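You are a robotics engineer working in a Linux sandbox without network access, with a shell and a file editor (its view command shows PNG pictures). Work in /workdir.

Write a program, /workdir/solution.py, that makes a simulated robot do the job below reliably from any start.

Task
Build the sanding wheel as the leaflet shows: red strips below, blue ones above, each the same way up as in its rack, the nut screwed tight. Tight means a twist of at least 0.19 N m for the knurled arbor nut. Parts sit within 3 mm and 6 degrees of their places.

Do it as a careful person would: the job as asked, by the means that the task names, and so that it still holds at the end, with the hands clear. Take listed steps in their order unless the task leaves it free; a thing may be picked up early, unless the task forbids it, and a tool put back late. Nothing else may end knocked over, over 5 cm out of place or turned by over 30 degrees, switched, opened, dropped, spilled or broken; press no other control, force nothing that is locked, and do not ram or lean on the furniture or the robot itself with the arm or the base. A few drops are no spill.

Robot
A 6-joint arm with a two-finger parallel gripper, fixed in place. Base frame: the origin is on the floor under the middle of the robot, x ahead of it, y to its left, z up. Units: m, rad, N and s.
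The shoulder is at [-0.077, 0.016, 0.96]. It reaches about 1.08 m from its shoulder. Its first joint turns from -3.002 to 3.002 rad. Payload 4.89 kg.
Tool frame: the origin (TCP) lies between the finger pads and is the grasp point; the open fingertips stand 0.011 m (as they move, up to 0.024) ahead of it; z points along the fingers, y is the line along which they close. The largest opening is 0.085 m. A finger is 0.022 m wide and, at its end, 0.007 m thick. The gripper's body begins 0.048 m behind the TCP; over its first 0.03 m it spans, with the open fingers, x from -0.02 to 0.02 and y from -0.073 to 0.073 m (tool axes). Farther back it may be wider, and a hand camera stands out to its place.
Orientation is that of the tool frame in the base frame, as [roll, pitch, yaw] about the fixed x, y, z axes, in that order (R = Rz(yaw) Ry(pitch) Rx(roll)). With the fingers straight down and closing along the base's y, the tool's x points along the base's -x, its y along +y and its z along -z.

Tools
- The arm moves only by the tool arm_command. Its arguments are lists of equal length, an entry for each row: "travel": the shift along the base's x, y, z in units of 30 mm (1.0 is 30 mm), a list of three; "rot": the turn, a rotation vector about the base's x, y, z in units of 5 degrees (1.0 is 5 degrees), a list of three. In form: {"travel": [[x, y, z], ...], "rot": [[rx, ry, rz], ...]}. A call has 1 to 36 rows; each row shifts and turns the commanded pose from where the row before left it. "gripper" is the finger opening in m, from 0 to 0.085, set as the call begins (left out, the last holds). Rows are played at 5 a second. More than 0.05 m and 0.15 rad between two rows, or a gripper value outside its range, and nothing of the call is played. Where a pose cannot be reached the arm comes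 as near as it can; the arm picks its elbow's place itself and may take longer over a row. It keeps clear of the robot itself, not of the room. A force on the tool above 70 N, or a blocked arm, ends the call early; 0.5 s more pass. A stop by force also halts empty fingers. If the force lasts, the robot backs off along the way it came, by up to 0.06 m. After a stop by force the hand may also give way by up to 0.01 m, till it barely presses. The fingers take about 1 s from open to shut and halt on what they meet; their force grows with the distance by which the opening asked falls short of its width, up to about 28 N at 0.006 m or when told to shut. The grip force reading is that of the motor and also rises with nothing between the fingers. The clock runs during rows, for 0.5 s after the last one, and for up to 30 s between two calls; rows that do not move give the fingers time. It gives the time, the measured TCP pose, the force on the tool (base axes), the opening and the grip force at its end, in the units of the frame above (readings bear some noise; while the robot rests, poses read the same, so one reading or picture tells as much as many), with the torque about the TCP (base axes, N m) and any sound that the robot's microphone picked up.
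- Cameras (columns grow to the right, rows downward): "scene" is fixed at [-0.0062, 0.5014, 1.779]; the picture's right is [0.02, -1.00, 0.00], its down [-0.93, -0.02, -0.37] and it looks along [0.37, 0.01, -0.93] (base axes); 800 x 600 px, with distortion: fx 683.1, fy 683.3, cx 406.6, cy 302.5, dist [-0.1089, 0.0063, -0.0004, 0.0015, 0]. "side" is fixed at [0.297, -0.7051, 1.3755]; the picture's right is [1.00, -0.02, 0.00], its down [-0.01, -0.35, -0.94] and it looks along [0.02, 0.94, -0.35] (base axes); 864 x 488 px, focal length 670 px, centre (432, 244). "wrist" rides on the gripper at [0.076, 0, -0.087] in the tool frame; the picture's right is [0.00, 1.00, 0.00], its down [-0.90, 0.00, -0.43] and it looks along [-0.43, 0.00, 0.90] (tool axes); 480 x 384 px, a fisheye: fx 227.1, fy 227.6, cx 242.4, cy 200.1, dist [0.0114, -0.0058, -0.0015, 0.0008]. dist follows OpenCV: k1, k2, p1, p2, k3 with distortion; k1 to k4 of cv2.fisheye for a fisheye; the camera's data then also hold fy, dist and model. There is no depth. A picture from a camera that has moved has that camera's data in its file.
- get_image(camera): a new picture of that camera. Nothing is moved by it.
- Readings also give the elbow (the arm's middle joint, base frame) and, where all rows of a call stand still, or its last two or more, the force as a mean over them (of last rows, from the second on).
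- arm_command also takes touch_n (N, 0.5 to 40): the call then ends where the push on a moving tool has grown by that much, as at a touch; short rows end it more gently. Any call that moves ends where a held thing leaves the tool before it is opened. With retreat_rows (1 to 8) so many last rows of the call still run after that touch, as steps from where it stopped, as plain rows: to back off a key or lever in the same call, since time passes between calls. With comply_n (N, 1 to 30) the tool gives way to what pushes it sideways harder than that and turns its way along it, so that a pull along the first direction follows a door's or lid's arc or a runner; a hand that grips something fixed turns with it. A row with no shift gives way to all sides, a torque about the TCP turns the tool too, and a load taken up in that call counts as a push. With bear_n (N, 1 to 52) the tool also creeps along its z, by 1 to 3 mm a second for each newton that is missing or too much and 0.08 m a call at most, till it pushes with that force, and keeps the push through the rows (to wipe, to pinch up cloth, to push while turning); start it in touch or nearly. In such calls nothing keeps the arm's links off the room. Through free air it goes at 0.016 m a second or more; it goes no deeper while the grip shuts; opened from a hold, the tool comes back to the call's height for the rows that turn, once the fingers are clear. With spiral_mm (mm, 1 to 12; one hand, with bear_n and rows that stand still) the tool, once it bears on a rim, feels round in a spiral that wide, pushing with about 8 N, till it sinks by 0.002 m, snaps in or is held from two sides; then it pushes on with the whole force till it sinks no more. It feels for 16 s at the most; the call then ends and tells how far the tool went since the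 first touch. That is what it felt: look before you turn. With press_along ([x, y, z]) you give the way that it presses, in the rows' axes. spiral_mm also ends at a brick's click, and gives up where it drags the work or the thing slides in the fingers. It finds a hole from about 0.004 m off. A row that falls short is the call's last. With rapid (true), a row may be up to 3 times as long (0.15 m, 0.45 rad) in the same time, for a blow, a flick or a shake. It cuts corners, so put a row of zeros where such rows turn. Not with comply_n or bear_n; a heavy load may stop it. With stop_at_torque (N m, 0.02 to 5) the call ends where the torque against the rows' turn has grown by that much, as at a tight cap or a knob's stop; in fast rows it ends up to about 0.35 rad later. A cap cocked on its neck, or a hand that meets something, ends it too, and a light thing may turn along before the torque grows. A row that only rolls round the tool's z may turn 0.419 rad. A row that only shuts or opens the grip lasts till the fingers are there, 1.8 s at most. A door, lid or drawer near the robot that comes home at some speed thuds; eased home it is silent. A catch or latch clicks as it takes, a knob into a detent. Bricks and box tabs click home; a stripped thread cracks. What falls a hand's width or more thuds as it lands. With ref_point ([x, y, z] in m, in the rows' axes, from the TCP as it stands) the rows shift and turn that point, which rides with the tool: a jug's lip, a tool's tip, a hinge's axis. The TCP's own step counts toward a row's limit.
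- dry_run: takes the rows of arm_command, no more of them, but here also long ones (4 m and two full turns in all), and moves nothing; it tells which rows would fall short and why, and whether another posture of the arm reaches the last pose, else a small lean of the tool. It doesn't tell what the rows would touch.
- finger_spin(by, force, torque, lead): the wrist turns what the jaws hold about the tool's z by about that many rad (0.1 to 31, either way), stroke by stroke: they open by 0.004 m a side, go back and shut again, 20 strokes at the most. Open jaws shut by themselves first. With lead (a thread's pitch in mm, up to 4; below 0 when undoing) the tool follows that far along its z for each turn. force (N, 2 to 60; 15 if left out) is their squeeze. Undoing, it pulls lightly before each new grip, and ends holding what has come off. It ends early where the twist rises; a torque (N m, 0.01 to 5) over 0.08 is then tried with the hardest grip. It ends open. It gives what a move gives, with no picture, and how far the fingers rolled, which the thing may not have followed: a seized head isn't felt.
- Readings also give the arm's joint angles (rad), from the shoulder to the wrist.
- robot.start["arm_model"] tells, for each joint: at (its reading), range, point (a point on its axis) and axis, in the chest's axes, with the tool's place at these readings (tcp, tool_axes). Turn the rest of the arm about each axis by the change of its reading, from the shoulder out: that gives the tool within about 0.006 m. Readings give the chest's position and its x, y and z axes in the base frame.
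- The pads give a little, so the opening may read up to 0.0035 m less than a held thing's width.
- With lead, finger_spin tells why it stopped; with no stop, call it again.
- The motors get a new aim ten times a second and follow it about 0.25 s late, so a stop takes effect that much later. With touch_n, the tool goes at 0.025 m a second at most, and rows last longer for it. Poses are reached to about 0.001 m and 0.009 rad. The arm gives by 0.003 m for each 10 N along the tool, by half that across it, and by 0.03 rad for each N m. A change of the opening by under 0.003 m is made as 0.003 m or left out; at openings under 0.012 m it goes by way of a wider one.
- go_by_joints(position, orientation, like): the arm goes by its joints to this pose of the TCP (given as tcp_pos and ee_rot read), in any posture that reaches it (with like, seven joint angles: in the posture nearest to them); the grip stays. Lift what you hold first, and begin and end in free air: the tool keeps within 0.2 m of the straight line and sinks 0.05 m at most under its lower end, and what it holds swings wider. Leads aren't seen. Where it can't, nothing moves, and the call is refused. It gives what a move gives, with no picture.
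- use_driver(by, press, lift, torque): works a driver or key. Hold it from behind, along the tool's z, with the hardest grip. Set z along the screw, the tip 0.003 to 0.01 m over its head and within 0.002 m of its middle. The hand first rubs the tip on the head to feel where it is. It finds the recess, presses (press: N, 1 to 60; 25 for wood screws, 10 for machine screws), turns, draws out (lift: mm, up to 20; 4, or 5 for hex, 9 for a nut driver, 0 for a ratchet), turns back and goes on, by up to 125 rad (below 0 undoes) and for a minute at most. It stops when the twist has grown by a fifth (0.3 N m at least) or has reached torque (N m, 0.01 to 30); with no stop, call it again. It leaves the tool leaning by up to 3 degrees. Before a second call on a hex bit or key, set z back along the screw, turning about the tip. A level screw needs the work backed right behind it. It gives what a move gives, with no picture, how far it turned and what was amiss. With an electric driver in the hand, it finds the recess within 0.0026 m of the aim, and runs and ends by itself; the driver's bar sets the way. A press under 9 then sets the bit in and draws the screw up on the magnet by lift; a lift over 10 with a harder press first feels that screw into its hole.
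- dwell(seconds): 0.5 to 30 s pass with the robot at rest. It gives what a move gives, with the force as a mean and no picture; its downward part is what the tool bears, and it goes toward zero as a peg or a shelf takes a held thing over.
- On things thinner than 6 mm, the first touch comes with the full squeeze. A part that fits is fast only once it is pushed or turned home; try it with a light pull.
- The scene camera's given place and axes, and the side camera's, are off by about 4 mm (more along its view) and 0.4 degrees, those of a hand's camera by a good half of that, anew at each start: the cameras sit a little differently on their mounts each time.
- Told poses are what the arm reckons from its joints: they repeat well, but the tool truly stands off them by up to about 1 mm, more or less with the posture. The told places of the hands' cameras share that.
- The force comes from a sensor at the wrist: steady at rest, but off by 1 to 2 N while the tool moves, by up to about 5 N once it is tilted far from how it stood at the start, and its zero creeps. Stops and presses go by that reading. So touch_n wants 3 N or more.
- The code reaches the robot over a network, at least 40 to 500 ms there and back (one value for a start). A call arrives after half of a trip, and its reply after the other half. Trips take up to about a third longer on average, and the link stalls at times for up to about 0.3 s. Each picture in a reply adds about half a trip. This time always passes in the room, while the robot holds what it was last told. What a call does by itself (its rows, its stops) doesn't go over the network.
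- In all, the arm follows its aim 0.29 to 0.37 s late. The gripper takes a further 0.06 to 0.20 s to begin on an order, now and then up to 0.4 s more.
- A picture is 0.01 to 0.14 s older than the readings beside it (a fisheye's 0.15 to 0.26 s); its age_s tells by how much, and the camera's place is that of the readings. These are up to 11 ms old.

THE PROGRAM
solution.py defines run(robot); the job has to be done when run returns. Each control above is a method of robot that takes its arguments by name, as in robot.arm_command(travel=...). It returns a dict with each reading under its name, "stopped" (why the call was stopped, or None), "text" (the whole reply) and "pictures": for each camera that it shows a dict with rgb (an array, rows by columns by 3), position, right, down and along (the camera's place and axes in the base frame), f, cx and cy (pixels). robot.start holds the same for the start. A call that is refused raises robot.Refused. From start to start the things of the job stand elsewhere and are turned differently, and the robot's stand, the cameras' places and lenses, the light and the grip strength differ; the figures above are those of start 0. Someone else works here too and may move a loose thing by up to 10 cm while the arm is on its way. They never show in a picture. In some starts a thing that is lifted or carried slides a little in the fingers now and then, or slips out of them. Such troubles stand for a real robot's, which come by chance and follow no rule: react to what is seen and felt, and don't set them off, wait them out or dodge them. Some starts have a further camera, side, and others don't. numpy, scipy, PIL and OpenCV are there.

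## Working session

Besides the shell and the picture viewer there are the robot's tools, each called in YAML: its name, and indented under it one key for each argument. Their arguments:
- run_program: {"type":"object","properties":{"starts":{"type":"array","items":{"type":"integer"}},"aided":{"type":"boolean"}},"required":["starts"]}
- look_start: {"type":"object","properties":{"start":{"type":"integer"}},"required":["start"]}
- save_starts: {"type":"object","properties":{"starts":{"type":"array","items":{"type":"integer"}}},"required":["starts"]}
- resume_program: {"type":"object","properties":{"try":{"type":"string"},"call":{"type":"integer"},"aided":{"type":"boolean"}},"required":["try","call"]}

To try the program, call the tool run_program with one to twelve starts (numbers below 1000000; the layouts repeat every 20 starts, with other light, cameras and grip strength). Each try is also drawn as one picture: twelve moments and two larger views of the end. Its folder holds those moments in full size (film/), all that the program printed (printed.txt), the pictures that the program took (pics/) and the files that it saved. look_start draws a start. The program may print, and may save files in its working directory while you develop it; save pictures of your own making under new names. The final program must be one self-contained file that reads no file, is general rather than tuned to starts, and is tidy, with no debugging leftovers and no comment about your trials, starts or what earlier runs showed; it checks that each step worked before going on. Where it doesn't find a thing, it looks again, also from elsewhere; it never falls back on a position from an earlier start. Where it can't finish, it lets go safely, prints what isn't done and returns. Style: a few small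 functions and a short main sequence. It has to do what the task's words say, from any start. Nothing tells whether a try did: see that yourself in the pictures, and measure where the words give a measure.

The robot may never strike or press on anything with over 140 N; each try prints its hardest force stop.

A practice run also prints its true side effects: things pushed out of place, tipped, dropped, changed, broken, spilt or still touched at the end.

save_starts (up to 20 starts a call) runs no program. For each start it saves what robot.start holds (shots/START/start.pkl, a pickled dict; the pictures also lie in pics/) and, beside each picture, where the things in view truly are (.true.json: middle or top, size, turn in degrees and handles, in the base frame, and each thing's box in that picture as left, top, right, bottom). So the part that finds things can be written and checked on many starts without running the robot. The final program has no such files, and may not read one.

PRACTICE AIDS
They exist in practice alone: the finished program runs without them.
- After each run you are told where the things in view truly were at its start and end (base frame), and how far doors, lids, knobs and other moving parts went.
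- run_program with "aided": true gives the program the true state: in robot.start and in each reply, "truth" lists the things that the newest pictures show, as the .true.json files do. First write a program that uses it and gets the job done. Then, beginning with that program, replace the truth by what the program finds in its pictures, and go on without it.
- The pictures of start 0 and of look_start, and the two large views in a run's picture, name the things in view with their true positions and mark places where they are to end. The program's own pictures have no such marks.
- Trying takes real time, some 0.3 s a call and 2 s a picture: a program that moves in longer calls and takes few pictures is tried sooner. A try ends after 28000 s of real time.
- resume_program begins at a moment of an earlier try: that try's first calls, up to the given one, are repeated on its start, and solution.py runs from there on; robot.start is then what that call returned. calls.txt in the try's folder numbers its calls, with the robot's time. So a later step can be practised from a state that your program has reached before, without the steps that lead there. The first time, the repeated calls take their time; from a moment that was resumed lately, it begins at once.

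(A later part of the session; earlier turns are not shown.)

run_program:
  starts: [210,211,212,213,214,215,216,217,218,219]

```text
start 210: the program ran to its end; ended at 1016 s after 591 calls; force stops 0; side effects: none; picture: runs/041_start210/film.png
truly, at the start (base frame, m): flange disc middle [0.356, 0.537, 0.744], turned 100.0 degrees; flange disc middle [0.276, 0.628, 0.744], turned -40.0 degrees; flange disc middle [0.48, 0.506, 0.744], turned 57.0 degrees; slotted hub middle [0.601, 0.582, 0.758], turned 133.0 degrees; long sanding strip middle [0.335, 0.735, 0.763], turned 57.0 degrees; long sanding strip middle [0.367, 0.715, 0.763], turned 57.0 degrees; long sanding strip middle [0.399, 0.694, 0.763], turned 57.0 degrees; long sanding strip middle [0.431, 0.674, 0.763], turned 57.0 degrees; long sanding strip middle [0.463, 0.653, 0.763], turned 57.0 degrees; long sanding strip middle [0.495, 0.633, 0.763], turned 57.0 degrees; slotted hub middle [0.602, 0.443, 0.758], turned 143.0 degrees; short sanding strip middle [0.661, 0.518, 0.763], turned 46.0 degrees; short sanding strip middle [0.689, 0.491, 0.763], turned 46.0 degrees; short sanding strip middle [0.717, 0.465, 0.763], turned 46.0 degrees; short sanding strip middle [0.744, 0.439, 0.763], turned 46.0 degrees; short sanding strip middle [0.772, 0.413, 0.763], turned 46.0 degrees
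truly, at the end (base frame, m): flange disc middle [0.552, 0.537, 0.858], turned 69.0 degrees; flange disc middle [0.552, 0.538, 0.902], turned -86.0 degrees; flange disc middle [0.552, 0.538, 0.814], turned 114.0 degrees; slotted hub middle [0.552, 0.537, 0.88], turned 74.0 degrees; long sanding strip middle [0.563, 0.579, 0.835], turned 75.0 degrees; long sanding strip middle [0.593, 0.549, 0.835], turned 15.0 degrees; long sanding strip middle [0.521, 0.568, 0.835], turned 135.0 degrees; long sanding strip middle [0.51, 0.526, 0.835], turned -165.0 degrees; long sanding strip middle [0.541, 0.496, 0.835], turned -105.0 degrees; long sanding strip middle [0.582, 0.507, 0.835], turned -45.0 degrees; slotted hub middle [0.552, 0.537, 0.836], turned -165.0 degrees; short sanding strip middle [0.517, 0.528, 0.879], turned -166.0 degrees; short sanding strip middle [0.527, 0.563, 0.879], turned 134.0 degrees; short sanding strip middle [0.542, 0.503, 0.879], turned -106.0 degrees; short sanding strip middle [0.577, 0.511, 0.879], turned -46.0 degrees; short sanding strip middle [0.562, 0.572, 0.879], turned 74.0 degrees
Looking again, because the fingers did not shut on the disc part.
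The wheel is built and the nut is tight.

start 211: the program ran to its end; ended at 1078 s after 560 calls; force stops 0; side effects: none; picture: runs/041_start211/film.png
truly, at the start (base frame, m): flange disc middle [0.273, 0.405, 0.744], turned 169.0 degrees; flange disc middle [0.074, 0.631, 0.744], turned -68.0 degrees; flange disc middle [0.516, 0.295, 0.744], turned 39.0 degrees; slotted hub middle [0.177, 0.51, 0.758], turned 125.0 degrees; long sanding strip middle [0.211, 0.652, 0.763], turned 46.0 degrees; long sanding strip middle [0.239, 0.625, 0.763], turned 46.0 degrees; long sanding strip middle [0.266, 0.599, 0.763], turned 46.0 degrees; long sanding strip middle [0.294, 0.573, 0.763], turned 46.0 degrees; long sanding strip middle [0.321, 0.547, 0.763], turned 46.0 degrees; long sanding strip middle [0.349, 0.521, 0.763], turned 46.0 degrees; slotted hub middle [0.436, 0.259, 0.758], turned -29.0 degrees; short sanding strip middle [0.502, 0.431, 0.763], turned 45.0 degrees; short sanding strip middle [0.529, 0.405, 0.763], turned 45.0 degrees; short sanding strip middle [0.556, 0.378, 0.763], turned 45.0 degrees; short sanding strip middle [0.583, 0.351, 0.763], turned 45.0 degrees; short sanding strip middle [0.61, 0.324, 0.763], turned 45.0 degrees
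truly, at the end (base frame, m): flange disc middle [0.41, 0.467, 0.814], turned 156.0 degrees; flange disc middle [0.411, 0.467, 0.902], turned 37.0 degrees; flange disc middle [0.411, 0.467, 0.858], turned 39.0 degrees; slotted hub middle [0.41, 0.467, 0.88], turned 76.0 degrees; long sanding strip middle [0.42, 0.509, 0.835], turned 77.0 degrees; long sanding strip middle [0.451, 0.479, 0.835], turned 17.0 degrees; long sanding strip middle [0.379, 0.496, 0.835], turned 137.0 degrees; long sanding strip middle [0.4, 0.425, 0.835], turned -103.0 degrees; long sanding strip middle [0.441, 0.437, 0.835], turned -43.0 degrees; long sanding strip middle [0.369, 0.454, 0.835], turned -163.0 degrees; slotted hub middle [0.41, 0.467, 0.836], turned 17.0 degrees; short sanding strip middle [0.376, 0.457, 0.879], turned -164.0 degrees; short sanding strip middle [0.384, 0.492, 0.879], turned 136.0 degrees; short sanding strip middle [0.402, 0.432, 0.879], turned -104.0 degrees; short sanding strip middle [0.436, 0.442, 0.879], turned -46.0 degrees; short sanding strip middle [0.418, 0.502, 0.879], turned 76.0 degrees
The wheel is built and the nut is tight.

start 212: the program ran to its end; ended at 1382 s after 802 calls; force stops 0; side effects: none; picture: runs/041_start212/film.png
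truly, at the start (base frame, m): flange disc middle [0.115, 0.63, 0.744], turned 108.0 degrees; flange disc middle [0.294, 0.426, 0.744], turned -167.0 degrees; flange disc middle [0.473, 0.232, 0.744], turned -109.0 degrees; slotted hub middle [0.204, 0.498, 0.758], turned 77.0 degrees; long sanding strip middle [0.227, 0.721, 0.763], turned 34.0 degrees; long sanding strip middle [0.249, 0.69, 0.763], turned 34.0 degrees; long sanding strip middle [0.27, 0.658, 0.763], turned 34.0 degrees; long sanding strip middle [0.291, 0.626, 0.763], turned 34.0 degrees; long sanding strip middle [0.312, 0.595, 0.763], turned 34.0 degrees; long sanding strip middle [0.333, 0.563, 0.763], turned 34.0 degrees; slotted hub middle [0.351, 0.342, 0.758], turned 111.0 degrees; short sanding strip middle [0.478, 0.459, 0.763], turned 45.0 degrees; short sanding strip middle [0.505, 0.433, 0.763], turned 45.0 degrees; short sanding strip middle [0.532, 0.406, 0.763], turned 45.0 degrees; short sanding strip middle [0.559, 0.379, 0.763], turned 45.0 degrees; short sanding strip middle [0.586, 0.352, 0.763], turned 45.0 degrees
truly, at the end (base frame, m): flange disc middle [0.375, 0.502, 0.902], turned 118.0 degrees; flange disc middle [0.375, 0.502, 0.814], turned 73.0 degrees; flange disc middle [0.375, 0.502, 0.858], turned -95.0 degrees; slotted hub middle [0.374, 0.502, 0.88], turned 75.0 degrees; long sanding strip middle [0.386, 0.544, 0.835], turned 75.0 degrees; long sanding strip middle [0.344, 0.533, 0.835], turned 134.0 degrees; long sanding strip middle [0.333, 0.491, 0.835], turned -165.0 degrees; long sanding strip middle [0.364, 0.461, 0.835], turned -105.0 degrees; long sanding strip middle [0.405, 0.472, 0.835], turned -45.0 degrees; long sanding strip middle [0.416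, 0.513, 0.835], turned 15.0 degrees; slotted hub middle [0.375, 0.502, 0.836], turned 135.0 degrees; short sanding strip middle [0.349, 0.528, 0.879], turned 135.0 degrees; short sanding strip middle [0.339, 0.493, 0.879], turned -165.0 degrees; short sanding strip middle [0.365, 0.467, 0.879], turned -105.0 degrees; short sanding strip middle [0.4, 0.476, 0.879], turned -46.0 degrees; short sanding strip middle [0.384, 0.537, 0.879], turned 75.0 degrees
Looking again, because the red part is not in the fingers.
Looking again, because a red strip did not go into its slot.
Looking again, because the blue part is not in the fingers.
Looking again, because the disc part is not in the fingers.
The wheel is built and the nut is tight.

start 213: the program ran to its end; ended at 1111 s after 564 calls; force stops 0; side effects: none; picture: runs/041_start213/film.png
truly, at the start (base frame, m): flange disc middle [0.18, 0.611, 0.744], turned 115.0 degrees; flange disc middle [0.112, 0.682, 0.744], turned 49.0 degrees; flange disc middle [0.459, 0.281, 0.744], turned -28.0 degrees; slotted hub middle [0.245, 0.535, 0.758], turned -127.0 degrees; long sanding strip middle [0.205, 0.728, 0.763], turned 45.0 degrees; long sanding strip middle [0.232, 0.702, 0.763], turned 45.0 degrees; long sanding strip middle [0.259, 0.675, 0.763], turned 45.0 degrees; long sanding strip middle [0.286, 0.648, 0.763], turned 45.0 degrees; long sanding strip middle [0.313, 0.621, 0.763], turned 45.0 degrees; long sanding strip middle [0.34, 0.594, 0.763], turned 45.0 degrees; slotted hub middle [0.363, 0.37, 0.758], turned -133.0 degrees; short sanding strip middle [0.467, 0.467, 0.763], turned 45.0 degrees; short sanding strip middle [0.494, 0.44, 0.763], turned 45.0 degrees;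 short sanding strip middle [0.521, 0.413, 0.763], turned 45.0 degrees; short sanding strip middle [0.547, 0.386, 0.763], turned 45.0 degrees; short sanding strip middle [0.574, 0.359, 0.763], turned 45.0 degrees
truly, at the end (base frame, m): flange disc middle [0.375, 0.502, 0.814], turned 95.0 degrees; flange disc middle [0.375, 0.502, 0.902], turned -156.0 degrees; flange disc middle [0.375, 0.502, 0.858], turned 2.0 degrees; slotted hub middle [0.375, 0.502, 0.88], turned -165.0 degrees; long sanding strip middle [0.386, 0.544, 0.835], turned 75.0 degrees; long sanding strip middle [0.416, 0.514, 0.835], turned 15.0 degrees; long sanding strip middle [0.344, 0.532, 0.835], turned 135.0 degrees; long sanding strip middle [0.334, 0.491, 0.835], turned -165.0 degrees; long sanding strip middle [0.364, 0.461, 0.835], turned -105.0 degrees; long sanding strip middle [0.405, 0.472, 0.835], turned -45.0 degrees; slotted hub middle [0.375, 0.502, 0.836], turned -105.0 degrees; short sanding strip middle [0.34, 0.493, 0.879], turned -166.0 degrees; short sanding strip middle [0.35, 0.528, 0.879], turned 135.0 degrees; short sanding strip middle [0.366, 0.467, 0.879], turned -105.0 degrees; short sanding strip middle [0.401, 0.477, 0.879], turned -45.0 degrees; short sanding strip middle [0.385, 0.537, 0.879], turned 75.0 degrees
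The wheel is built and the nut is tight.

start 214: the program ran to its end; ended at 1572 s after 978 calls; force stops 0; side effects: none; picture: runs/041_start214/film.png
truly, at the start (base frame, m): flange disc middle [0.249, 0.561, 0.744], turned 98.0 degrees; flange disc middle [0.407, 0.434, 0.744], turned 28.0 degrees; flange disc middle [0.605, 0.344, 0.744], turned 162.0 degrees; slotted hub middle [0.137, 0.701, 0.758], turned 21.0 degrees; long sanding strip middle [0.315, 0.721, 0.763], turned 27.0 degrees; long sanding strip middle [0.332, 0.687, 0.763], turned 27.0 degrees; long sanding strip middle [0.349, 0.653, 0.763], turned 27.0 degrees; long sanding strip middle [0.366, 0.619, 0.763], turned 27.0 degrees; long sanding strip middle [0.383, 0.585, 0.763], turned 27.0 degrees; long sanding strip middle [0.4, 0.552, 0.763], turned 27.0 degrees; slotted hub middle [0.513, 0.412, 0.758], turned 134.0 degrees; short sanding strip middle [0.565, 0.504, 0.763], turned 46.0 degrees; short sanding strip middle [0.592, 0.478, 0.763], turned 46.0 degrees; short sanding strip middle [0.62, 0.451, 0.763], turned 46.0 degrees; short sanding strip middle [0.647, 0.425, 0.763], turned 46.0 degrees; short sanding strip middle [0.674, 0.398, 0.763], turned 46.0 degrees
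truly, at the end (base frame, m): flange disc middle [0.48, 0.537, 0.902], turned 102.0 degrees; flange disc middle [0.481, 0.538, 0.814], turned 88.0 degrees; flange disc middle [0.481, 0.537, 0.858], turned 170.0 degrees; slotted hub middle [0.481, 0.537, 0.88], turned 13.0 degrees; long sanding strip middle [0.492, 0.579, 0.835], turned 75.0 degrees; long sanding strip middle [0.522, 0.548, 0.835], turned 15.0 degrees; long sanding strip middle [0.439, 0.526, 0.835], turned -165.0 degrees; long sanding strip middle [0.47, 0.496, 0.835], turned -105.0 degrees; long sanding strip middle [0.512, 0.507, 0.835], turned -45.0 degrees; long sanding strip middle [0.45, 0.568, 0.835], turned 135.0 degrees; slotted hub middle [0.481, 0.537, 0.836], turned -165.0 degrees; short sanding strip middle [0.49, 0.572, 0.879], turned 74.0 degrees; short sanding strip middle [0.446, 0.528, 0.879], turned -166.0 degrees; short sanding strip middle [0.456, 0.563, 0.879], turned 134.0 degrees; short sanding strip middle [0.471, 0.503, 0.879], turned -106.0 degrees; short sanding strip middle [0.506, 0.511, 0.879], turned -45.0 degrees
Looking again, because the red part is not in the fingers.
Looking again, because the red part is not in the fingers.
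Looking again, because the blue part is not in the fingers.
Looking again, because the blue part is not in the fingers.
The wheel is built and the nut is tight.

start 215: the program ran to its end; ended at 1363 s after 826 calls; force stops 0; side effects: none; picture: runs/041_start215/film.png
truly, at the start (base frame, m): flange disc middle [0.263, 0.552, 0.744], turned -72.0 degrees; flange disc middle [0.291, 0.655, 0.744], turned -53.0 degrees; flange disc middle [0.516, 0.316, 0.744], turned 118.0 degrees; slotted hub middle [0.138, 0.717, 0.758], turned 84.0 degrees; long sanding strip middle [0.263, 0.801, 0.763], turned 46.0 degrees; long sanding strip middle [0.29, 0.774, 0.763], turned 46.0 degrees; long sanding strip middle [0.318, 0.748, 0.763], turned 46.0 degrees; long sanding strip middle [0.345, 0.721, 0.763], turned 46.0 degrees; long sanding strip middle [0.372, 0.695, 0.763], turned 46.0 degrees; long sanding strip middle [0.399, 0.668, 0.763], turned 46.0 degrees; slotted hub middle [0.473, 0.484, 0.758], turned -140.0 degrees; short sanding strip middle [0.538, 0.538, 0.763], turned 45.0 degrees; short sanding strip middle [0.564, 0.511, 0.763], turned 45.0 degrees; short sanding strip middle [0.591, 0.484, 0.763], turned 45.0 degrees; short sanding strip middle [0.618, 0.457, 0.763], turned 45.0 degrees; short sanding strip middle [0.645, 0.43, 0.763], turned 45.0 degrees
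truly, at the end (base frame, m): flange disc middle [0.445, 0.573, 0.858], turned -89.0 degrees; flange disc middle [0.446, 0.573, 0.814], turned 172.0 degrees; flange disc middle [0.445, 0.572, 0.902], turned 134.0 degrees; slotted hub middle [0.446, 0.573, 0.88], turned 74.0 degrees; long sanding strip middle [0.456, 0.615, 0.835], turned 76.0 degrees; long sanding strip middle [0.487, 0.585, 0.835], turned 16.0 degrees; long sanding strip middle [0.414, 0.603, 0.835], turned 136.0 degrees; long sanding strip middle [0.404, 0.561, 0.835], turned -164.0 degrees; long sanding strip middle [0.435, 0.531, 0.835], turned -104.0 degrees; long sanding strip middle [0.476, 0.543, 0.835], turned -44.0 degrees; slotted hub middle [0.445, 0.573, 0.836], turned -44.0 degrees; short sanding strip middle [0.411, 0.564, 0.879], turned -166.0 degrees; short sanding strip middle [0.421, 0.598, 0.879], turned 134.0 degrees; short sanding strip middle [0.436, 0.538, 0.879], turned -106.0 degrees; short sanding strip middle [0.471, 0.547, 0.879], turned -46.0 degrees; short sanding strip middle [0.455, 0.607, 0.879], turned 74.0 degrees
Looking again, because the blue part is not in the fingers.
Looking again, because the blue part is not in the fingers.
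Looking again, because the blue part is not in the fingers.
The wheel is built and the nut is tight.

start 216: the program ran to its end; ended at 1110 s after 665 calls; force stops 0; side effects: none; picture: runs/041_start216/film.png
truly, at the start (base frame, m): flange disc middle [0.232, 0.803, 0.744], turned 159.0 degrees; flange disc middle [0.287, 0.632, 0.744], turned -135.0 degrees; flange disc middle [0.487, 0.496, 0.744], turned -105.0 degrees; slotted hub middle [0.345, 0.588, 0.758], turned -136.0 degrees; long sanding strip middle [0.334, 0.825, 0.763], turned 48.0 degrees; long sanding strip middle [0.362, 0.8, 0.763], turned 48.0 degrees; long sanding strip middle [0.39, 0.774, 0.763], turned 48.0 degrees; long sanding strip middle [0.418, 0.749, 0.763], turned 48.0 degrees; long sanding strip middle [0.447, 0.724, 0.763], turned 48.0 degrees; long sanding strip middle [0.475, 0.698, 0.763], turned 48.0 degrees; slotted hub middle [0.57, 0.44, 0.758], turned 63.0 degrees; short sanding strip middle [0.572, 0.591, 0.763], turned 42.0 degrees; short sanding strip middle [0.598, 0.563, 0.763], turned 42.0 degrees; short sanding strip middle [0.623, 0.535, 0.763], turned 42.0 degrees; short sanding strip middle [0.649, 0.507, 0.763], turned 42.0 degrees; short sanding strip middle [0.674, 0.478, 0.763], turned 42.0 degrees
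truly, at the end (base frame, m): flange disc middle [0.48, 0.608, 0.902], turned 176.0 degrees; flange disc middle [0.481, 0.608, 0.858], turned -179.0 degrees; flange disc middle [0.48, 0.608, 0.814], turned 36.0 degrees; slotted hub middle [0.481, 0.608, 0.836], turned -165.0 degrees; long sanding strip middle [0.493, 0.649, 0.835], turned 75.0 degrees; long sanding strip middle [0.523, 0.618, 0.835], turned 15.0 degrees; long sanding strip middle [0.451, 0.639, 0.835], turned 135.0 degrees; long sanding strip middle [0.44, 0.597, 0.835], turned -165.0 degrees; long sanding strip middle [0.47, 0.567, 0.835], turned -105.0 degrees; long sanding strip middle [0.511, 0.578, 0.835], turned -45.0 degrees; slotted hub middle [0.481, 0.608, 0.88], turned 135.0 degrees; short sanding strip middle [0.472, 0.573, 0.879], turned -105.0 degrees; short sanding strip middle [0.456, 0.633, 0.879], turned 135.0 degrees; short sanding strip middle [0.447, 0.598, 0.879], turned -165.0 degrees; short sanding strip middle [0.507, 0.583, 0.879], turned -45.0 degrees; short sanding strip middle [0.49, 0.643, 0.879], turned 75.0 degrees
Looking again, because the disc part is not where it was.
Looking again, because the disc part is not in the fingers.
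The wheel is built and the nut is tight.

start 217: the program ran to its end; ended at 1070 s after 635 calls; force stops 0; side effects: none; picture: runs/041_start217/film.png
truly, at the start (base frame, m): flange disc middle [0.234, 0.612, 0.744], turned -63.0 degrees; flange disc middle [0.271, 0.489, 0.744], turned 119.0 degrees; flange disc middle [0.536, 0.228, 0.744], turned 58.0 degrees; slotted hub middle [0.43, 0.777, 0.758], turned -74.0 degrees; long sanding strip middle [0.243, 0.724, 0.763], turned 51.0 degrees; long sanding strip middle [0.272, 0.7, 0.763], turned 51.0 degrees; long sanding strip middle [0.302, 0.676, 0.763], turned 51.0 degrees; long sanding strip middle [0.331, 0.652, 0.763], turned 51.0 degrees; long sanding strip middle [0.361, 0.628, 0.763], turned 51.0 degrees; long sanding strip middle [0.39, 0.604, 0.763], turned 51.0 degrees; slotted hub middle [0.464, 0.283, 0.758], turned -151.0 degrees; short sanding strip middle [0.548, 0.465, 0.763], turned 41.0 degrees; short sanding strip middle [0.573, 0.436, 0.763], turned 41.0 degrees; short sanding strip middle [0.597, 0.408, 0.763], turned 41.0 degrees; short sanding strip middle [0.622, 0.379, 0.763], turned 41.0 degrees; short sanding strip middle [0.647, 0.35, 0.763], turned 41.0 degrees
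truly, at the end (base frame, m): flange disc middle [0.446, 0.502, 0.858], turned -94.0 degrees; flange disc middle [0.446, 0.503, 0.814], turned 5.0 degrees; flange disc middle [0.446, 0.502, 0.902], turned 117.0 degrees; slotted hub middle [0.446, 0.502, 0.88], turned -165.0 degrees; long sanding strip middle [0.457, 0.544, 0.835], turned 75.0 degrees; long sanding strip middle [0.487, 0.514, 0.835], turned 15.0 degrees; long sanding strip middle [0.415, 0.533, 0.835], turned 135.0 degrees; long sanding strip middle [0.404, 0.491, 0.835], turned -165.0 degrees; long sanding strip middle [0.434, 0.461, 0.835], turned -105.0 degrees; long sanding strip middle [0.476, 0.472, 0.835], turned -45.0 degrees; slotted hub middle [0.446, 0.502, 0.836], turned -165.0 degrees; short sanding strip middle [0.411, 0.493, 0.879], turned -165.0 degrees; short sanding strip middle [0.42, 0.528, 0.879], turned 135.0 degrees; short sanding strip middle [0.436, 0.468, 0.879], turned -105.0 degrees; short sanding strip middle [0.471, 0.476, 0.879], turned -45.0 degrees; short sanding strip middle [0.455, 0.537, 0.879], turned 75.0 degrees
Looking again, because the disc part is not where it was.
Looking again, because the blue part is not in the fingers.
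The wheel is built and the nut is tight.

start 218: the program ran to its end; ended at 1547 s after 806 calls; force stops 0; side effects: none; picture: runs/041_start218/film.png
truly, at the start (base frame, m): flange disc middle [0.563, 0.134, 0.744], turned 174.0 degrees; flange disc middle [0.475, 0.265, 0.744], turned -148.0 degrees; flange disc middle [0.47, -0.03, 0.744], turned -20.0 degrees; slotted hub middle [0.572, -0.05, 0.758], turned 32.0 degrees; long sanding strip middle [0.588, 0.397, 0.763], turned 14.0 degrees; long sanding strip middle [0.598, 0.36, 0.763], turned 14.0 degrees; long sanding strip middle [0.607, 0.323, 0.763], turned 14.0 degrees; long sanding strip middle [0.616, 0.286, 0.763], turned 14.0 degrees; long sanding strip middle [0.626, 0.249, 0.763], turned 14.0 degrees; long sanding strip middle [0.635, 0.212, 0.763], turned 14.0 degrees; slotted hub middle [0.451, 0.071, 0.758], turned 44.0 degrees; short sanding strip middle [0.66, 0.0, 0.763], turned 0.0 degrees; short sanding strip middle [0.66, -0.038, 0.763], turned 0.0 degrees; short sanding strip middle [0.66, -0.076, 0.763], turned 0.0 degrees; short sanding strip middle [0.66, -0.114, 0.763], turned 0.0 degrees; short sanding strip middle [0.66, -0.152, 0.763], turned 0.0 degrees
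truly, at the end (base frame, m): flange disc middle [0.62, 0.09, 0.814], turned -15.0 degrees; flange disc middle [0.62, 0.091, 0.902], turned 167.0 degrees; flange disc middle [0.62, 0.09, 0.858], turned -5.0 degrees; slotted hub middle [0.62, 0.09, 0.836], turned 27.0 degrees; long sanding strip middle [0.658, 0.11, 0.835], turned 27.0 degrees; long sanding strip middle [0.622, 0.133, 0.835], turned 87.0 degrees; long sanding strip middle [0.582, 0.071, 0.835], turned -153.0 degrees; long sanding strip middle [0.584, 0.114, 0.835], turned 147.0 degrees; long sanding strip middle [0.656, 0.067, 0.835], turned -33.0 degrees; long sanding strip middle [0.617, 0.047, 0.835], turned -93.0 degrees; slotted hub middle [0.62, 0.09, 0.88], turned 90.0 degrees; short sanding strip middle [0.589, 0.073, 0.879], turned -151.0 degrees; short sanding strip middle [0.62, 0.126, 0.879], turned 89.0 degrees; short sanding strip middle [0.589, 0.108, 0.879], turned 149.0 degrees; short sanding strip middle [0.62, 0.054, 0.879], turned -91.0 degrees; short sanding strip middle [0.652, 0.108, 0.879], turned 30.0 degrees
Looking again, because a red strip did not go into its slot.
The wheel is built and the nut is tight.

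start 219: the program ran to its end; ended at 1398 s after 729 calls; force stops 0; side effects: none; picture: runs/041_start219/film.png
truly, at the start (base frame, m): flange disc middle [0.122, 0.645, 0.744], turned 22.0 degrees; flange disc middle [0.32, 0.522, 0.744], turned 136.0 degrees; flange disc middle [0.491, 0.302, 0.744], turned 33.0 degrees; slotted hub middle [0.175, 0.553, 0.758], turned 48.0 degrees; long sanding strip middle [0.231, 0.746, 0.763], turned 40.0 degrees; long sanding strip middle [0.255, 0.717, 0.763], turned 40.0 degrees; long sanding strip middle [0.28, 0.688, 0.763], turned 40.0 degrees; long sanding strip middle [0.305, 0.659, 0.763], turned 40.0 degrees; long sanding strip middle [0.329, 0.63, 0.763], turned 40.0 degrees; long sanding strip middle [0.354, 0.601, 0.763], turned 40.0 degrees; slotted hub middle [0.447, 0.369, 0.758], turned 139.0 degrees; short sanding strip middle [0.515, 0.459, 0.763], turned 51.0 degrees; short sanding strip middle [0.545, 0.435, 0.763], turned 51.0 degrees; short sanding strip middle [0.574, 0.411, 0.763], turned 51.0 degrees; short sanding strip middle [0.603, 0.387, 0.763], turned 51.0 degrees; short sanding strip middle [0.633, 0.363, 0.763], turned 51.0 degrees
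truly, at the end (base frame, m): flange disc middle [0.445, 0.502, 0.902], turned 97.0 degrees; flange disc middle [0.446, 0.503, 0.814], turned 103.0 degrees; flange disc middle [0.445, 0.502, 0.858], turned 63.0 degrees; slotted hub middle [0.446, 0.502, 0.88], turned 13.0 degrees; long sanding strip middle [0.457, 0.544, 0.835], turned 74.0 degrees; long sanding strip middle [0.487, 0.512, 0.835], turned 14.0 degrees; long sanding strip middle [0.416, 0.533, 0.835], turned 134.0 degrees; long sanding strip middle [0.404, 0.491, 0.835], turned -166.0 degrees; long sanding strip middle [0.434, 0.461, 0.835], turned -106.0 degrees; long sanding strip middle [0.475, 0.471, 0.835], turned -46.0 degrees; slotted hub middle [0.446, 0.502, 0.836], turned -166.0 degrees; short sanding strip middle [0.435, 0.468, 0.879], turned -107.0 degrees; short sanding strip middle [0.421, 0.528, 0.879], turned 134.0 degrees; short sanding strip middle [0.411, 0.494, 0.879], turned -166.0 degrees; short sanding strip middle [0.47, 0.476, 0.879], turned -46.0 degrees; short sanding strip middle [0.456, 0.537, 0.879], turned 73.0 degrees
Looking again, because the red part is not in the fingers.
Looking again, because the blue part is not in the fingers.
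The wheel is built and the nut is tight.
```

```bash
cd /workdir && python3 mont.py 041 && python3 chk.py 041; wc -l solution.py; cat mont.py; cat chk.py
```

```text
runs/041_start210 [61, 102] [1.02  1.064] 61 102
runs/041_start211 [58, 99] [1.021 1.066] 58 99
runs/041_start212 [80, 143] [1.021 1.066] 80 143
runs/041_start213 [58, 100] [1.021 1.067] 58 100
runs/041_start214 [97, 170] [1.021 1.064] 97 170
runs/041_start215 [55, 143] [1.023 1.064] 55 143
runs/041_start216 [64, 112] [1.021 1.064] 64 112
runs/041_start217 [60, 115] [1.02  1.066] 60 115
runs/041_start218 [100, 141] [1.02  1.065] 100 141
runs/041_start219 [73, 133] [1.021 1.066] 73 133
041_start210 | red  0.6  0.6 -2.4  0.1  0.1  0.6 up:yyyyyy | blue -0.5  0.0 -1.0 -1.0  0.0 -0.5 up:yyyyyy | nut [-0.2 -0.3 -0.2]
041_start211 | red  2.4  2.9  1.4  0.9  1.4  1.9 up:yyyyyy | blue -1.1  2.4  2.4  0.9  1.4  1.9 up:yyyyyy | nut [-0.2  0.1  0.1]
041_start212 | red -1.1 -1.1  0.9  1.4 -0.1  0.4 up:yyyyyy | blue -1.5 -0.5  1.0  1.0 -0.5 -0.5 up:yyyyyy | nut [-0.1 -0.4  0.7]
041_start213 | red  0.9  1.9 -0.6 -0.1 -0.1  0.4 up:yyyyyy | blue  2.4 -0.6 -3.1 -0.6 -0.1  1.9 up:yyyyyy | nut [-0.1 -0.3  0.6]
041_start214 | red  0.5 -0.5  0.5  0.0  0.0 -0.5 up:yyyyyy | blue -0.6 -0.6 -0.1 -2.6 -1.1 -2.1 up:yyyyyy | nut [-0.   0.1 -0.2]
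041_start215 | red  0.4  0.4  2.4  2.4  1.4  0.9 up:yyyyyy | blue -2.6 -2.1  1.4  3.4  1.9  0.9 up:yyyyyy | nut [ 0.2  0.5 -1.8]
041_start216 | red  0.2 -1.8 -1.8 -1.2  0.8 -0.2 up:yyyyyy | blue  2.5 -1.5 -0.5 -0.5  1.5  2.5 up:yyyyyy | nut [-0.  -0.3  1.1]
041_start217 | red  0.1  1.1  0.1 -1.4  0.6  0.6 up:yyyyyy | blue -0.2  0.2 -1.2 -1.8 -0.2  1.2 up:yyyyyy | nut [ 0.1 -0.5  0.5]
041_start218 | red -1.9 -0.4 -0.4 -1.4 -1.9 -1.9 up:yyyyyy | blue -0.1 -1.6 -1.1 -0.1  0.4 -0.6 up:yyyyyy | nut [ 0.   0.4 -1. ]
041_start219 | red -1.1 -0.1 -0.1 -2.6 -0.6 -1.1 up:yyyyyy | blue -0.1  0.9 -1.1 -3.1 -2.1 -1.6 up:yyyyyy | nut [-0.3 -0.2  0.2]
1488 solution.py
# mont.py PREFIX : for each try, the top views of the red and blue strips and the last view of the nut
import sys,glob,json,re
exec(open('/workdir/lib.py').read())
tiles=[]
for d in sorted(glob.glob('runs/'+sys.argv[1]+'_*')):
    if len(sys.argv)>2 and d.split('start')[1] not in sys.argv[2:]: continue
    fs=sorted(glob.glob(d+'/pics/*_wrist.json'),key=lambda f:int(f.split('/')[-1].split('_')[0])); P=[]
    for f in fs:
        j=json.load(open(f)); j['rgb']=cv2.imread(f[:-4]+'png')[...,::-1]; P.append(Picture(j))
    eyes=np.array([p.camera[:3,3] for p in P]); al=np.array([p.camera[:3,2] for p in P])
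    arb=find_arbor(P[2],flat(*(eyes[2]+al[2]*(TABLE-eyes[2][2])/al[2][2]),np.arctan2(eyes[2][1],eyes[2][0])-np.pi/2))
    if arb is None: arb=find_arbor(P[1],flat(*(eyes[1]+al[1]*(TABLE-eyes[1][2])/al[1][2]),np.arctan2(eyes[1][1],eyes[1][0])-np.pi/2))
    near=[k for k in range(10,len(P)) if np.hypot(*(eyes[k][:2]-arb[:2,3]))<0.02 and al[k][2]<-0.95]
    twice=[k for k in near if k-1 in near and np.linalg.norm(eyes[k]-eyes[k-1])<0.002]
    zs=eyes[twice,2]; mid=(zs.min()+zs.max())/2
    red=[k for k in near if abs(eyes[k][2]-zs.min())<0.003 and k>=twice[0] and k<twice[0]+3][-1]; blue=[k for k in near if abs(eyes[k][2]-zs.max())<0.003 and k>=twice[-1] and k<twice[-1]+3][-1]
    print(d,twice,zs.round(3),red,blue)
    for k,z,name in ((red,0.8528,'red'),(blue,0.8968,'blue'),(len(P)-4,0.906,'nut')):
        g=np.linspace(-0.074,0.074,300); x,y=np.meshgrid(g,-g); pts=apply(arb,np.stack([x,y,0*x+z-TABLE],-1))
        im=np.clip(np.nan_to_num(P[k].sample('rgb',P[k].project(pts))),0,255).astype(np.uint8)
        cv2.putText(im,d.split('start')[1]+' '+name,(3,14),0,.5,(0,255,0),1); tiles.append(im)
while len(tiles)%6: tiles.append(0*tiles[0])
cv2.imwrite('v/a.png',np.vstack([np.hstack(tiles[i:i+6]) for i in range(0,len(tiles),6)])[...,::-1])
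# chk.py PREFIX : replays the camera calibration of an unaided try, then measures strips and nut in its pictures
import sys,glob,json
exec(open('/workdir/lib.py').read())
def pics(d):
    fs=sorted(glob.glob(d+'/pics/*_wrist.json'),key=lambda f:int(f.split('/')[-1].split('_')[0])); P=[]
    for f in fs:
        j=json.load(open(f)); j['rgb']=cv2.imread(f[:-4]+'png')[...,::-1]; j['file']=f; P.append(Picture(j))
    e,a=P[2].camera[:3,3],P[2].camera[:3,2]
    arb=find_arbor(P[2],flat(*(e+a*(TABLE-e[2])/a[2]),np.arctan2(e[1],e[0])-np.pi/2))
    arb,seen,C=fit(P[2:8],arbor_outline,arb,(5,5,0,0,0,3),(8,5,3,2,1.5,1.5),(2,2,4,.3,.3,.3))
    return [Picture(p.data,C) for p in P],arb
def side(p,s,sign):
    yaws=np.arange(-8,8.1,0.5)*DEG
    ls=[line((15,sign*y,0),(STRIP_LENGTH[s.kind]/MM-5,sign*y,0),12)[:,:3] for y in (-3.6,-1.2)]
    a,b=(p.sample(s.kind,p.project([apply(s.pose@flat(0.005,0,0,y),q) for y in yaws])) for q in ls)
    y1,y2=(p.sample('yellow',p.project([apply(s.pose@flat(0.005,0,0,y),q) for y in yaws])) for q in ls)
    v=np.nan_to_num(a-b).mean((1,2)); k=np.argmax(v); return np.nanmean(a[k])
if __name__=='__main__':
  for d in sorted(glob.glob('runs/'+sys.argv[1]+'_*')):
    P,arb=pics(d); eyes=np.array([p.camera[:3,3] for p in P]); al=np.array([p.camera[:3,2] for p in P])
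    near=[k for k in range(10,len(P)) if np.hypot(*(eyes[k][:2]-arb[:2,3]))<0.02 and al[k][2]<-0.95]
    tw=[k for k in near if k-1 in near and np.linalg.norm(eyes[k]-eyes[k-1])<0.003]; zs=eyes[tw,2]; s=d[5:]
    for kind,z,k in (('red',0.8528,[k for k in tw if eyes[k][2]<1.04][-1]),('blue',0.8968,[k for k in tw if eyes[k][2]>1.04][-1])):
        S=[Thing(kind,arb@flat(0,0,z-TABLE,j*np.pi/3)@flat(SLOT,0,0)) for j in range(6)]
        a=np.array([skew(P[k],t) for t in S])/DEG; a-=np.median(a)/2
        s+=' | '+kind+' '+' '.join('%4.1f'%v for v in a)+' up:'+''.join('y' if side(P[k],t,1)>side(P[k],t,-1) else 'N' for t in S)
    place=arb@flat(0,0,COLLAR-TABLE+3*0.008+2*0.036+0.0185)
    T,seen=best_of([P[-4]],nut_outline,[raised(place,z*MM) for z in (0,4,8)],(1,1,4,0,0,0))
    print(s,'| nut',np.round((inv(place)@T)[:3,3]*1e3,1))
```

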